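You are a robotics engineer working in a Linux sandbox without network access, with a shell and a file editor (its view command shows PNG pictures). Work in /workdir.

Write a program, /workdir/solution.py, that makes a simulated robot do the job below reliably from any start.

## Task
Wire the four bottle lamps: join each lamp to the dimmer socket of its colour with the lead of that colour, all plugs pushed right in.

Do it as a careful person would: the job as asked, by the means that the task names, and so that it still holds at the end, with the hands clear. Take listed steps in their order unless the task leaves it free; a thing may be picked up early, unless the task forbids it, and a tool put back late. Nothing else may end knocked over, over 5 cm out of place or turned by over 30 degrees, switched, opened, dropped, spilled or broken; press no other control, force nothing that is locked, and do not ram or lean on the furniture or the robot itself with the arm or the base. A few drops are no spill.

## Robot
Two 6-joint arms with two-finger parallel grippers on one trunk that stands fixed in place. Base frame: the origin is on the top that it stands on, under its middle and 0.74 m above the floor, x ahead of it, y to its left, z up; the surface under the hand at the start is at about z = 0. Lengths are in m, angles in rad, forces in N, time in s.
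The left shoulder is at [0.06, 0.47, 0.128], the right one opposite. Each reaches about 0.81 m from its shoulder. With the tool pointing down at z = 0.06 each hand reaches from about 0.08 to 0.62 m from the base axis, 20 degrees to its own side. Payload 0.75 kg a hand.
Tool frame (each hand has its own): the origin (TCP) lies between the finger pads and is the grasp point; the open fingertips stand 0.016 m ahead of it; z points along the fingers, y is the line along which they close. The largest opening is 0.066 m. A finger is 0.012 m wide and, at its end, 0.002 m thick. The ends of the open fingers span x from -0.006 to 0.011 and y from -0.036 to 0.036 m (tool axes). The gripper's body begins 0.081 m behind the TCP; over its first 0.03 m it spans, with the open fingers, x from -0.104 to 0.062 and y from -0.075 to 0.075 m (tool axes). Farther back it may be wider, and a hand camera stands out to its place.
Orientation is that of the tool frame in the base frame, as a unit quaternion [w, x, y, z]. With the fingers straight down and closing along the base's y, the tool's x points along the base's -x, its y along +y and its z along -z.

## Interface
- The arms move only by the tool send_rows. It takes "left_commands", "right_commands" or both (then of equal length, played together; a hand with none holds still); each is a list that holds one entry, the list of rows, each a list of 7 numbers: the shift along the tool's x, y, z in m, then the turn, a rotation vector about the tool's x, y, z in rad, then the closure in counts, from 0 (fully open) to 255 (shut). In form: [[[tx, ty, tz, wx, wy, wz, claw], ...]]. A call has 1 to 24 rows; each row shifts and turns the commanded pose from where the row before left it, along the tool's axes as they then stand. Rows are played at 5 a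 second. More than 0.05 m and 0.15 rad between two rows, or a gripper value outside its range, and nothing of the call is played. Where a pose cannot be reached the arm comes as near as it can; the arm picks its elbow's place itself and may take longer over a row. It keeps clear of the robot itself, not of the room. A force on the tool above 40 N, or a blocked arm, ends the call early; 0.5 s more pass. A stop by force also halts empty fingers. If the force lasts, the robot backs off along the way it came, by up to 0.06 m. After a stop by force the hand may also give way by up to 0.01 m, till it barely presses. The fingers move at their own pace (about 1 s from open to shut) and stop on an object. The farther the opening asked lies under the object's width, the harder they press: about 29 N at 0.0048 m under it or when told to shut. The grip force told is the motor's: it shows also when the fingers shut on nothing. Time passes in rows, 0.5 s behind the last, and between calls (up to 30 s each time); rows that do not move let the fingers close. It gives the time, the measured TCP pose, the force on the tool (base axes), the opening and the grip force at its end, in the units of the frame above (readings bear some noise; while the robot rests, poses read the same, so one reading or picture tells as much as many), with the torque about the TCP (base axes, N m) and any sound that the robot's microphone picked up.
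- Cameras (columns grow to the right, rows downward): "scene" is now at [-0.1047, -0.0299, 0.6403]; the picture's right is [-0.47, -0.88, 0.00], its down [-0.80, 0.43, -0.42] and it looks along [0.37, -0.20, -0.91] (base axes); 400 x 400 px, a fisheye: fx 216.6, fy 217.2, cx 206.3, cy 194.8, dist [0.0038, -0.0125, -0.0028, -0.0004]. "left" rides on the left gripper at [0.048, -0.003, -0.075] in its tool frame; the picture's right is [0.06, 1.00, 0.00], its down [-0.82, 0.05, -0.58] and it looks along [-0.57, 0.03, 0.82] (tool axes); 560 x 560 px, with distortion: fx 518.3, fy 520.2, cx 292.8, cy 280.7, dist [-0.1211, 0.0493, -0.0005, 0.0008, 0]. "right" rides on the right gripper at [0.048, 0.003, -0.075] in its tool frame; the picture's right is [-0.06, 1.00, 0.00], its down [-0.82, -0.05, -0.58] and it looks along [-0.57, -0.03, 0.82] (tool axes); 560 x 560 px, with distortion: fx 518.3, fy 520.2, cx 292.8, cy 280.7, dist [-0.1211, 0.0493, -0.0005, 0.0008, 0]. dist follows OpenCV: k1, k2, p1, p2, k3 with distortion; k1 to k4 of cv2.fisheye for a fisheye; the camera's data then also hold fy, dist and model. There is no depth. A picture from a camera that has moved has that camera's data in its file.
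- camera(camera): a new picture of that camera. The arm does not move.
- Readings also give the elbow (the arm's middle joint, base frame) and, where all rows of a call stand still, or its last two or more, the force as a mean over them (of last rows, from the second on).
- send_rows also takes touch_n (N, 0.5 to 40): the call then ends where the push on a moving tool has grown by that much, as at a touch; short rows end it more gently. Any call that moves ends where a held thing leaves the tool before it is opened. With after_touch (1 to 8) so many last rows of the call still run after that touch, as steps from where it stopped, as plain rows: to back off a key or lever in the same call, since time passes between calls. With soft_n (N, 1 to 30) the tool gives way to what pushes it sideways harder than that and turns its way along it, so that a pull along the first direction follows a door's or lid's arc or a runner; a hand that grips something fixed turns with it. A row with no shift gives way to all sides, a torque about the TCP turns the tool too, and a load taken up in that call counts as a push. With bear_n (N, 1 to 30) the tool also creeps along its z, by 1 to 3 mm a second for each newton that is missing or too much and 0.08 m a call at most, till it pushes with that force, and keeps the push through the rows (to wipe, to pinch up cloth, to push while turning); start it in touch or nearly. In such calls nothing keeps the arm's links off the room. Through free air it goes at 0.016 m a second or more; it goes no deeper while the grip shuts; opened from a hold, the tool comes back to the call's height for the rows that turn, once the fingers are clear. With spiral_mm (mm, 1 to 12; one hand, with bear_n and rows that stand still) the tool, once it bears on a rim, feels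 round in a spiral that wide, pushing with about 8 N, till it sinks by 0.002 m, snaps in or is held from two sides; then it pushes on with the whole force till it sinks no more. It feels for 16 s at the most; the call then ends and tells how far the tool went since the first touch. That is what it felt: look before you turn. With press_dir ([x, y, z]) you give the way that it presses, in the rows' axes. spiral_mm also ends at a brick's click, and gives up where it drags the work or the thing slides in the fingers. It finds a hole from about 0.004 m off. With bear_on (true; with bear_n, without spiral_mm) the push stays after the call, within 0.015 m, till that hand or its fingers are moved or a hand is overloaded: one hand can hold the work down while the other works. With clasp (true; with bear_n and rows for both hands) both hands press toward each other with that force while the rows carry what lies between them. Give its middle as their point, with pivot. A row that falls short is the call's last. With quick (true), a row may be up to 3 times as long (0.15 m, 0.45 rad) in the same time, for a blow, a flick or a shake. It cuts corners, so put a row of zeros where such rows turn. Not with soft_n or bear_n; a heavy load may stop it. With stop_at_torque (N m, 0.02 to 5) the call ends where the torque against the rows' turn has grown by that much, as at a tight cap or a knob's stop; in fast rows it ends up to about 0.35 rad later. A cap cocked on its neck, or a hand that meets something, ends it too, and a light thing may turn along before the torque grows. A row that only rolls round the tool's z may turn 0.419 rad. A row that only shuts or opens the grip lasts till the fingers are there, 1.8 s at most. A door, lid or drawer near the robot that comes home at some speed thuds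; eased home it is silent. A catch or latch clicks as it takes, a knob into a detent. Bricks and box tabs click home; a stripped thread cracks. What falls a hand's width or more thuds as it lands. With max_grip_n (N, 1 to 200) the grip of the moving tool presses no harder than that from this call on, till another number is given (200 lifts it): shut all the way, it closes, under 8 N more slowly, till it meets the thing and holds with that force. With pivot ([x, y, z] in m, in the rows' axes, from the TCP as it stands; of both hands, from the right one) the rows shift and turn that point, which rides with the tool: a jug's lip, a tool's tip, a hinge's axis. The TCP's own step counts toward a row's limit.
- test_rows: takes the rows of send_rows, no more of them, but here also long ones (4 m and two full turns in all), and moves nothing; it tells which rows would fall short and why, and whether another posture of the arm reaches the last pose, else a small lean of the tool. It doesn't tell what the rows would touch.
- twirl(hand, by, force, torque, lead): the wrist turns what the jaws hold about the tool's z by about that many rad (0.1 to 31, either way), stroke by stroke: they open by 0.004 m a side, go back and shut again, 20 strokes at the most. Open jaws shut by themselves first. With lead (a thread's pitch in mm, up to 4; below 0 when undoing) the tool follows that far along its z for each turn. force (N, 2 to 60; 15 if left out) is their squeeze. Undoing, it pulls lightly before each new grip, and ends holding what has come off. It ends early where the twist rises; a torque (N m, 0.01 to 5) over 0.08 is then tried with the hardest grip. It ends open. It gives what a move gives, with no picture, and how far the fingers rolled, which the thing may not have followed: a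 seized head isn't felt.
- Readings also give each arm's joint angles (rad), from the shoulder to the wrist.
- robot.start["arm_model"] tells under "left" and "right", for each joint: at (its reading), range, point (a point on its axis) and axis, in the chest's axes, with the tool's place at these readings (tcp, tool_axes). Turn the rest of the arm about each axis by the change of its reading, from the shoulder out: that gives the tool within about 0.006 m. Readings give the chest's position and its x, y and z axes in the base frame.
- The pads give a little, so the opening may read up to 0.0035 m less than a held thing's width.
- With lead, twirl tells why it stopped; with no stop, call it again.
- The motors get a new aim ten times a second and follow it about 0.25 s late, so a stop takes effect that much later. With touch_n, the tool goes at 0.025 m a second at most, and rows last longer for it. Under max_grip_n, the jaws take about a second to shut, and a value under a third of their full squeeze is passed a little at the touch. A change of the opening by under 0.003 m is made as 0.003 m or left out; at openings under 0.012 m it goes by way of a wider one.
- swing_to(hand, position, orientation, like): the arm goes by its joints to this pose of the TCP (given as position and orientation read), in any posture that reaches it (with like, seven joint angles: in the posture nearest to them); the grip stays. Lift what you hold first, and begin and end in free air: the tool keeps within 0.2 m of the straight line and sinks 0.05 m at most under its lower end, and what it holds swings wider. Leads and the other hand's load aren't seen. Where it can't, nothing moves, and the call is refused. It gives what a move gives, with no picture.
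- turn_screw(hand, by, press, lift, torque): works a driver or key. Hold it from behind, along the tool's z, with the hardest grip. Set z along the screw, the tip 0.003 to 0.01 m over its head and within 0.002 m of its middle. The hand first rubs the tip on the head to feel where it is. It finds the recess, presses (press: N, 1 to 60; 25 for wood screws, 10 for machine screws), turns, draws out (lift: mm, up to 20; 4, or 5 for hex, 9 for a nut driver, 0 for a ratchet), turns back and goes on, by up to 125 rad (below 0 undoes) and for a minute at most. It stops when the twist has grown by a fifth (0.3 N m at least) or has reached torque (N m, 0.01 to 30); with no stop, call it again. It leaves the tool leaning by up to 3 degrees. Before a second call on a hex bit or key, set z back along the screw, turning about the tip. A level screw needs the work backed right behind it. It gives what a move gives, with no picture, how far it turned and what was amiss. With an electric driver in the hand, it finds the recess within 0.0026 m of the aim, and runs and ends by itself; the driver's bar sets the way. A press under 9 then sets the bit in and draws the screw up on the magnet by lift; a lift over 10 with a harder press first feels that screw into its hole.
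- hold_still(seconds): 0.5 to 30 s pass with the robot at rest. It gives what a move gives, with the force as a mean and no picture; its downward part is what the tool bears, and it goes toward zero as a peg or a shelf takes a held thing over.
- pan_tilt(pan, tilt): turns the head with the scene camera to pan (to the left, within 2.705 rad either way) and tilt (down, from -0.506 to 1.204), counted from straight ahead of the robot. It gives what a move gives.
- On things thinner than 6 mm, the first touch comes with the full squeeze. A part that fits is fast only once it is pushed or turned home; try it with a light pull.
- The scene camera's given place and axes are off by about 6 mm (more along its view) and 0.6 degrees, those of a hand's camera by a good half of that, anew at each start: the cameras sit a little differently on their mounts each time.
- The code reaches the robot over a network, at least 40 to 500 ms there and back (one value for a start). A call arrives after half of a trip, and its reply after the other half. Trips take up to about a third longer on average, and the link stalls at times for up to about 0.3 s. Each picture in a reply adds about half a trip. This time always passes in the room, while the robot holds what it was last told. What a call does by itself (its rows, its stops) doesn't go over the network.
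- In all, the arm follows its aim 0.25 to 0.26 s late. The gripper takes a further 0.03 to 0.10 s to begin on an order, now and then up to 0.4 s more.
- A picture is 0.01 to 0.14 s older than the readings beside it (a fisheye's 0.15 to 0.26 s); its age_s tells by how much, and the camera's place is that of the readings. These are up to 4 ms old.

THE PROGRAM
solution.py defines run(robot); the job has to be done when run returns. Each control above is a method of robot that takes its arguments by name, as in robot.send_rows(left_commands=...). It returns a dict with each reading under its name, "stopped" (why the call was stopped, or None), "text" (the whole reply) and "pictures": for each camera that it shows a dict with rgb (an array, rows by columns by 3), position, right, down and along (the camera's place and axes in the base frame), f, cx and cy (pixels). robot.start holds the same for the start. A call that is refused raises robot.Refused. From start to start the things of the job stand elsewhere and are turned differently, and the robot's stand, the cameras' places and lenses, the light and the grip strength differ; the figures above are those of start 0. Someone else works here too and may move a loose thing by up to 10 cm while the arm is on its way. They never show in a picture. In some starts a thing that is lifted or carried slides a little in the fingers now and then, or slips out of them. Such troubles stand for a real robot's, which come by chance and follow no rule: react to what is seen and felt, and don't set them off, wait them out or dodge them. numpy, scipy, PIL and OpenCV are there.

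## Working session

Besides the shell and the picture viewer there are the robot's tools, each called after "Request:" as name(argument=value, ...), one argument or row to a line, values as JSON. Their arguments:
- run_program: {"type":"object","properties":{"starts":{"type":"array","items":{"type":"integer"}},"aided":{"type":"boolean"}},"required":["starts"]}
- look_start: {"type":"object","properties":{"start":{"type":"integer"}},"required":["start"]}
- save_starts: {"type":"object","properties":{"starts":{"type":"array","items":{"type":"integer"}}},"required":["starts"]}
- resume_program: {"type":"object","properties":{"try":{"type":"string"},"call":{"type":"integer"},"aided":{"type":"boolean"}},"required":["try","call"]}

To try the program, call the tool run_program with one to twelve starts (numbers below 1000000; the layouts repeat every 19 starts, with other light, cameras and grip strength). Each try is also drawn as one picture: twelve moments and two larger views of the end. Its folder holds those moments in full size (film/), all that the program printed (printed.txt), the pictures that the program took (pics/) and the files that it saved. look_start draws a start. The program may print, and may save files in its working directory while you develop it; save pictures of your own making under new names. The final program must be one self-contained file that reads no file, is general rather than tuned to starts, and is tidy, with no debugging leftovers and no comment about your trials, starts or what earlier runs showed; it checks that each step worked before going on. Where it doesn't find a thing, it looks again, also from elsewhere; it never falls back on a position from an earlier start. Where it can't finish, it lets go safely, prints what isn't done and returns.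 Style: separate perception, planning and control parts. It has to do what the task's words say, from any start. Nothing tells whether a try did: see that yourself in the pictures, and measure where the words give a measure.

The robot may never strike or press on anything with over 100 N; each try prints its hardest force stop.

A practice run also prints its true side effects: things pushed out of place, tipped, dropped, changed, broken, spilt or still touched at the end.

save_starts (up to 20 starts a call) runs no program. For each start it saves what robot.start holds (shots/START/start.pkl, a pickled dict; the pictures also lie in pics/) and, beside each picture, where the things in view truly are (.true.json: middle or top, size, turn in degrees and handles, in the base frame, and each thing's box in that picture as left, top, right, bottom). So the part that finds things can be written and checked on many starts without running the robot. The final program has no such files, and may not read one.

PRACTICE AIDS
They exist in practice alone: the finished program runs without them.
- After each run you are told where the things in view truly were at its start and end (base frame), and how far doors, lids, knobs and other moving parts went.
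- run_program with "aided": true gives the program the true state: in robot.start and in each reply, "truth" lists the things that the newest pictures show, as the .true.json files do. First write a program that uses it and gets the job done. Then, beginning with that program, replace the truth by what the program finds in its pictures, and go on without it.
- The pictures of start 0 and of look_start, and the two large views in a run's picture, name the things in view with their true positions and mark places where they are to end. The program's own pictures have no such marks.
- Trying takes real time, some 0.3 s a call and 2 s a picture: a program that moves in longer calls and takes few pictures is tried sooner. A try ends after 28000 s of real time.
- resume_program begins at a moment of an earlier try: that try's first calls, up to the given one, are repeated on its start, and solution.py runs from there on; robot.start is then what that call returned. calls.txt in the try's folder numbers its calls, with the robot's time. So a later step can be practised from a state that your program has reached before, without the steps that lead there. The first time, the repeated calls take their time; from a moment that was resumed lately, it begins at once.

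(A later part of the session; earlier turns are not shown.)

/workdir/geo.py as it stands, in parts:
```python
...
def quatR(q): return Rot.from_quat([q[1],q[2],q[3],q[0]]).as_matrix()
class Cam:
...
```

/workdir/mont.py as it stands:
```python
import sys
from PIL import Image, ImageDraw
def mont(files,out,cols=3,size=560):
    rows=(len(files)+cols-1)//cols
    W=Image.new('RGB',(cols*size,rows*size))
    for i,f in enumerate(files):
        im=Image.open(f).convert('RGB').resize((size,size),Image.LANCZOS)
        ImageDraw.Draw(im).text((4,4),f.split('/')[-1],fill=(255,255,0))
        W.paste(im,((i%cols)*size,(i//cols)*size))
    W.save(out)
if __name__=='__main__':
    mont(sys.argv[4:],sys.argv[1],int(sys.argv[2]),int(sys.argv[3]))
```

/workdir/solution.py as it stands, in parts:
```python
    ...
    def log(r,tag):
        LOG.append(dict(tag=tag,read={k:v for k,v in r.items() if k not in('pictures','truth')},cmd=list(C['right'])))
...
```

View /workdir/view/scenes.png

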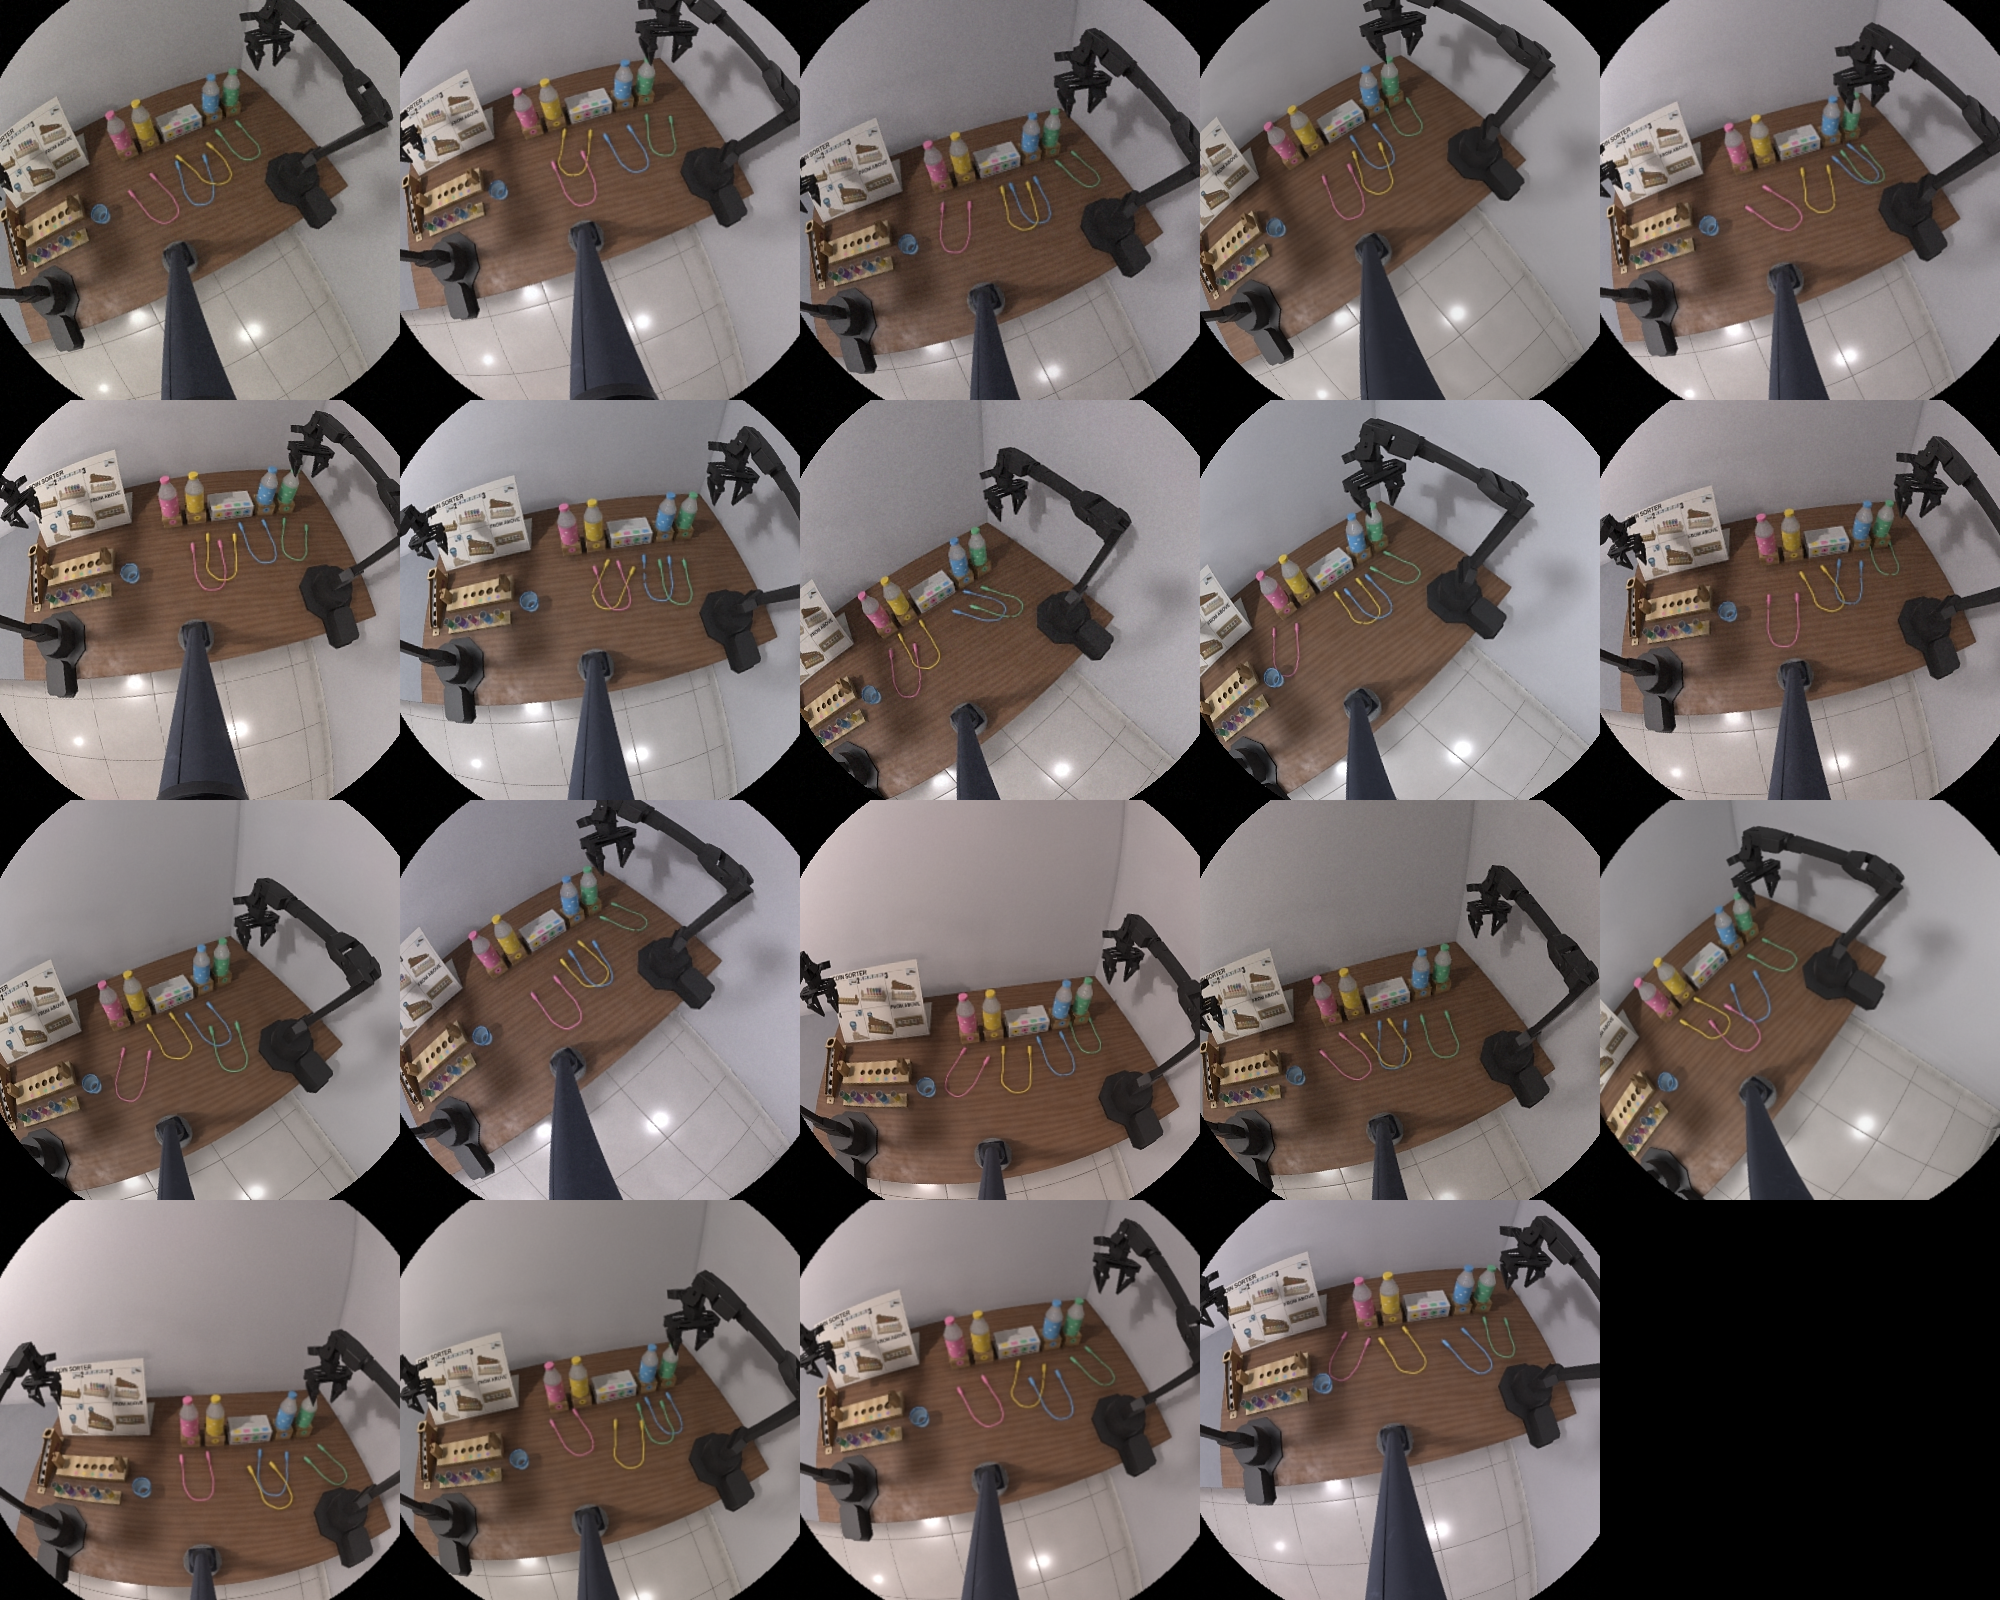

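```bash
cd /workdir && python3 -c "
import pickle,numpy as np
from geo import *
D=pickle.load(open('runs/004_start4/log.pkl','rb'))
for i,e in enumerate(D['log']):
    r=e['read'];h=e['cam']
    print(i,h,np.round(r[h+'_position'],3),np.round(e['pic']['position'],3),np.round(e['pic']['along'],2),r[h+'_gripper_width'])
"; python3 mont.py view/m.png 4 480 $(ls runs/004_start4/pics/0*_right.png | sed -n '2,17p')
```

```text
0 right [ 0.268 -0.321  0.317] [ 0.22  -0.317  0.392] [ 0.57 -0.03 -0.82] 0.0659
1 right [ 0.2  -0.4   0.22] [ 0.149 -0.419  0.29 ] [ 0.6   0.22 -0.76] 0.0659
2 right [ 0.22  -0.401  0.121] [ 0.145 -0.402  0.167] [ 0.86  0.01 -0.5 ] 0.0659
3 right [ 0.291 -0.4    0.069] [ 0.207 -0.402  0.096] [ 0.96  0.03 -0.28] 0.0659
4 right [ 0.242 -0.398  0.081] [ 0.165 -0.429  0.114] [ 0.87  0.36 -0.33] 0.0659
5 right [ 0.199 -0.302  0.219] [ 0.142 -0.295  0.287] [ 0.66 -0.07 -0.75] 0.0659
6 right [ 0.219 -0.3    0.12 ] [ 0.146 -0.318  0.167] [ 0.84  0.21 -0.5 ] 0.0659
7 right [ 0.291 -0.298  0.07 ] [ 0.207 -0.297  0.098] [ 0.96 -0.02 -0.28] 0.0659
8 right [ 0.24  -0.303  0.075] [ 0.158 -0.295  0.109] [ 0.94 -0.08 -0.34] 0.0659
9 right [ 0.199 -0.202  0.219] [ 0.147 -0.182  0.288] [ 0.62 -0.22 -0.76] 0.0659
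10 right [ 0.221 -0.201  0.123] [ 0.148 -0.178  0.169] [ 0.83 -0.25 -0.49] 0.0659
11 right [ 0.291 -0.2    0.069] [ 0.207 -0.209  0.096] [ 0.95  0.11 -0.28] 0.0659
12 right [ 0.242 -0.2    0.076] [ 0.16  -0.201  0.109] [ 0.94  0.01 -0.34] 0.0659
13 right [ 0.199 -0.102  0.219] [ 0.146 -0.115  0.288] [ 0.63  0.16 -0.76] 0.0659
14 right [ 0.216 -0.1    0.151] [ 0.146 -0.095  0.205] [ 0.81 -0.05 -0.58] 0.0659
15 right [ 0.279 -0.093  0.09 ] [ 0.201 -0.073  0.127] [ 0.89 -0.22 -0.39] 0.0659
16 right [ 0.254 -0.099  0.09 ] [ 0.175 -0.084  0.128] [ 0.9  -0.16 -0.4 ] 0.0659
17 right [ 0.223 -0.019  0.251] [ 0.155 -0.017  0.308] [ 0.79 -0.02 -0.62] 0.0659
18 right [ 0.239 -0.002  0.158] [ 0.167 -0.     0.208] [ 0.83 -0.03 -0.55] 0.0659
19 right [0.304 0.004 0.095] [0.236 0.045 0.134] [ 0.77 -0.48 -0.41] 0.0659
20 right [0.276 0.003 0.091] [0.203 0.036 0.129] [ 0.83 -0.38 -0.41] 0.0659
21 right [ 0.274 -0.199  0.084] [ 0.192 -0.189  0.116] [ 0.94 -0.12 -0.33] 0.0137
22 left [0.199 0.053 0.197] [0.14  0.064 0.262] [ 0.7  -0.14 -0.7 ] 0.0659
23 left [0.205 0.038 0.187] [0.143 0.054 0.246] [ 0.73 -0.19 -0.65] 0.0659
24 left [0.206 0.038 0.185] [0.143 0.054 0.246] [ 0.73 -0.19 -0.65] 0.0659
25 left [0.21  0.086 0.199] [0.165 0.123 0.264] [ 0.55 -0.43 -0.72] 0.0659
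26 left [0.197 0.113 0.295] [0.169 0.153 0.368] [ 0.35 -0.48 -0.8 ] 0.0659
27 left [0.207 0.11  0.264] [0.23  0.193 0.287] [-0.24 -0.95 -0.22] 0.0659
28 left [0.207 0.11  0.264] [0.23  0.193 0.286] [-0.24 -0.95 -0.22] 0.0659Traceback (most recent call last):
  File "<string>", line 7, in <module>
    print(i,h,np.round(r[h+'_position'],3),np.round(e['pic']['position'],3),np.round(e['pic']['along'],2),r[h+'_gripper_width'])
                       ~^^^^^^^^^^^^^^^
KeyError: 'scene_position'
```

View /workdir/view/m.png

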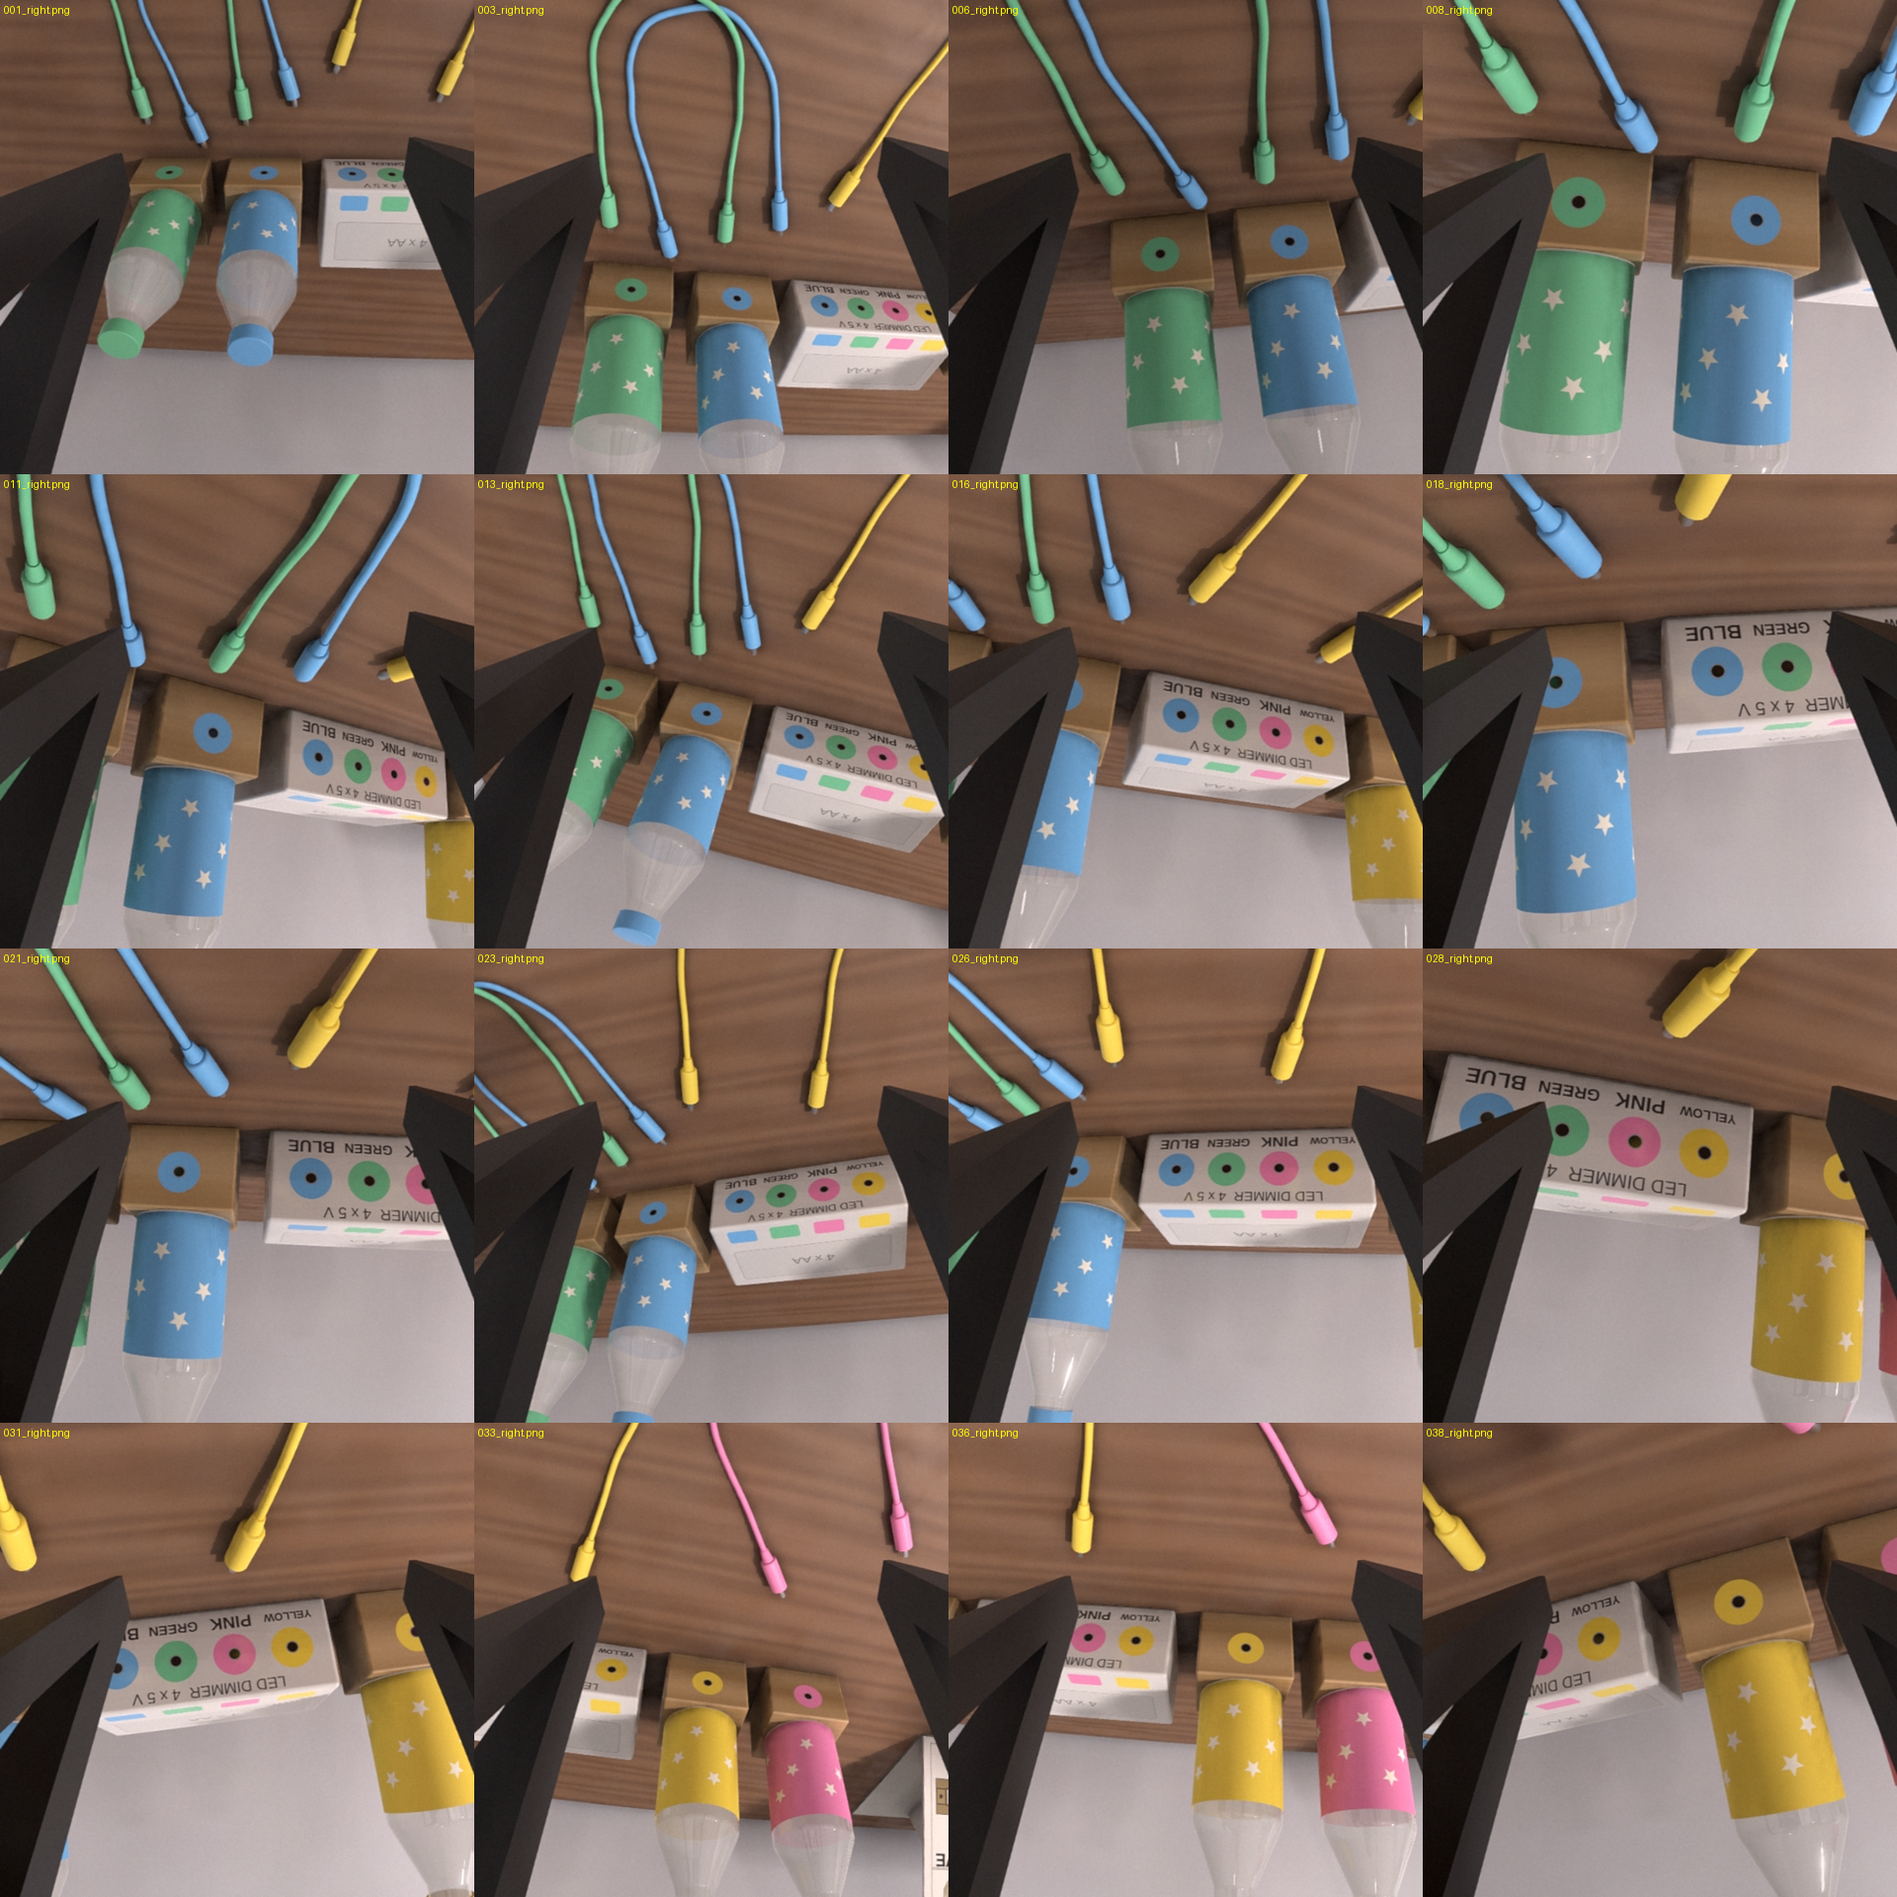

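```bash
cd /workdir && df -h . | tail -1 && python3 -c "
import pickle,numpy as np
from geo import *
st=pickle.load(open('shots/0/start.pkl','rb'))
print(st['arm_model']['right']); print({k:v for k,v in st['pictures']['right'].items() if k!='rgb'})
print(st.keys())
from scipy import ndimage as ndi
np.set_printoptions(precision=4,suppress=True,linewidth=170)
res={}
for n in range(19):
    st=pickle.load(open(f'shots/{n}/start.pkl','rb'))
    for h in ('right','left'):
        c=Cam(st['pictures'][h]); m=st['arm_model'][h]
        Rt=quatR(st[h+'_orientation']); pt=np.array(st[h+'_position'])
        v=cv2.GaussianBlur(c.rgb.astype(np.float32)/255,(0,0),1).max(2)
        dark=ndi.binary_opening(v<0.2,np.ones((3,3)))
        lab,k=ndi.label(dark); out=[]
        for seed,d in (((420,30),(0.8,-0.6)),((330,550),(-0.8,-0.6))):
            yy,xx=np.nonzero(lab==lab[seed]); i=np.argmax(xx*d[0]+yy*d[1]); out.append((xx[i],yy[i]))
        if h=='right' : print(n,h,out,Rt.T@(c.p-pt), np.percentile(v[dark],[50,90]).round(2))
"; cat runs/004_start4/calls.txt | head -8; python3 -c "
from PIL import Image
a=Image.open('/workdir/shots/0/pics/000_right.png').crop((40,150,560,400)).resize((1560,750),Image.LANCZOS)
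import numpy as np
a=Image.fromarray((255*(np.array(a)/255)**0.5).astype('uint8'));a.save('/workdir/view/m.png')"
```

```text
/dev/vda        252G  1.7G   80G   2% /
{'at': [0.17069, -0.32987, 0.0, 1.54322, -0.00192, 1.93819, 0.17], 'range': [[-3.05433, 3.05433], [-1.81514, 1.22173], [0.0, 0.0], [0.03491, 3.10669], [-3.05433, 3.05433], [-1.8326, 2.19911], [-3.05433, 3.05433]], 'point': [[0.06, -0.47, -0.048], [0.06, -0.47, 0.0], [0.06, -0.47, 0.0], [0.0198, -0.4769, 0.3031], [0.2044, -0.4451, 0.3731], [0.2967, -0.4292, 0.4081], [0.2957, -0.4296, 0.3034]], 'axis': [[0.0, 0.0, 1.0], [-0.1699, 0.9855, 0.0], [0.0, 0.0, 0.0], [-0.1699, 0.9855, 0.0], [0.9232, 0.1591, 0.35], [-0.1692, 0.9856, -0.0017], [-0.0094, -0.0034, -1.0]], 'slides': [False, False, False, False, False, False, False], 'tcp': [0.2949, -0.4299, 0.2084], 'tool_axes': [[-1.0, 0.0009, 0.0087], [0.0008, 1.0, -0.0034], [-0.0087, -0.0034, -1.0]]}
{'position': array([ 0.2473, -0.4267,  0.4108]), 'right': array([ 0.0616,  0.9981, -0.0048]), 'down': array([ 0.822 , -0.0479,  0.5675]), 'along': array([ 0.5662, -0.0389, -0.8234]), 'f': 518.3, 'cx': 292.8, 'cy': 280.7, 'fy': 520.2, 'dist': array([-0.1211,  0.0493, -0.0005,  0.0008,  0.    ]), 'model': 'radial', 'age_s': 0.083}
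dict_keys(['stopped', 'text', 'time_s', 'left_position', 'left_orientation', 'left_force', 'left_torque', 'left_gripper_width', 'left_grasp_force', 'left_joint angles', 'left_elbow', 'right_position', 'right_orientation', 'right_force', 'right_torque', 'right_gripper_width', 'right_grasp_force', 'right_joint angles', 'right_elbow', 'chest position', 'chest axes', 'head pan, tilt', 'pictures', 'arm_model'])
0 right [(np.int64(148), np.int64(199)), (np.int64(483), np.int64(181))] [ 0.0484  0.0027 -0.074 ] [0.15 0.17]
1 right [(np.int64(107), np.int64(210)), (np.int64(470), np.int64(192))] [ 0.0481  0.0035 -0.0737] [0.18 0.2 ]
2 right [(np.int64(138), np.int64(189)), (np.int64(470), np.int64(168))] [ 0.0485  0.0032 -0.0738] [0.16 0.19]
3 right [(np.int64(96), np.int64(203)), (np.int64(459), np.int64(166))] [ 0.048   0.0025 -0.0741] [0.18 0.19]
4 right [(np.int64(142), np.int64(190)), (np.int64(484), np.int64(165))] [ 0.048   0.0035 -0.0741] [0.16 0.19]
5 right [(np.int64(559), np.int64(0)), (np.int64(0), np.int64(0))] [ 0.0477  0.0033 -0.074 ] [0.19 0.2 ]
6 right [(np.int64(135), np.int64(198)), (np.int64(486), np.int64(178))] [ 0.0474  0.0025 -0.0737] [0.13 0.17]
7 right [(np.int64(98), np.int64(170)), (np.int64(451), np.int64(103))] [ 0.0476  0.0031 -0.0739] [0.14 0.18]
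8 right [(np.int64(559), np.int64(0)), (np.int64(450), np.int64(142))] [ 0.0498  0.0026 -0.0723] [0.18 0.19]
9 right [(np.int64(130), np.int64(179)), (np.int64(473), np.int64(160))] [ 0.0474  0.0033 -0.0739] [0.16 0.19]
10 right [(np.int64(105), np.int64(210)), (np.int64(0), np.int64(0))] [ 0.048   0.0026 -0.0739] [0.18 0.2 ]
11 right [(np.int64(116), np.int64(186)), (np.int64(482), np.int64(164))] [ 0.0479  0.0035 -0.0739] [0.15 0.19]
12 right [(np.int64(125), np.int64(194)), (np.int64(476), np.int64(173))] [ 0.0482  0.0019 -0.0739] [0.16 0.19]
13 right [(np.int64(109), np.int64(193)), (np.int64(483), np.int64(181))] [ 0.0475  0.0031 -0.0743] [0.18 0.19]
14 right [(np.int64(108), np.int64(193)), (np.int64(457), np.int64(170))] [ 0.0478  0.0026 -0.0742] [0.15 0.19]
15 right [(np.int64(106), np.int64(187)), (np.int64(443), np.int64(154))] [ 0.0473  0.0022 -0.0737] [0.15 0.19]
16 right [(np.int64(129), np.int64(184)), (np.int64(469), np.int64(161))] [ 0.0485  0.0022 -0.0738] [0.15 0.19]
17 right [(np.int64(111), np.int64(188)), (np.int64(437), np.int64(124))] [ 0.0486  0.0022 -0.0737] [0.15 0.18]
18 right [(np.int64(96), np.int64(213)), (np.int64(463), np.int64(193))] [ 0.0483  0.0026 -0.074 ] [0.15 0.17]
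1 0.3 s camera
2 3.2 s send_rows
3 3.6 s camera
4 6.3 s send_rows
5 6.8 s camera
6 9.4 s send_rows
7 9.8 s camera
8 12.5 s send_rows
```

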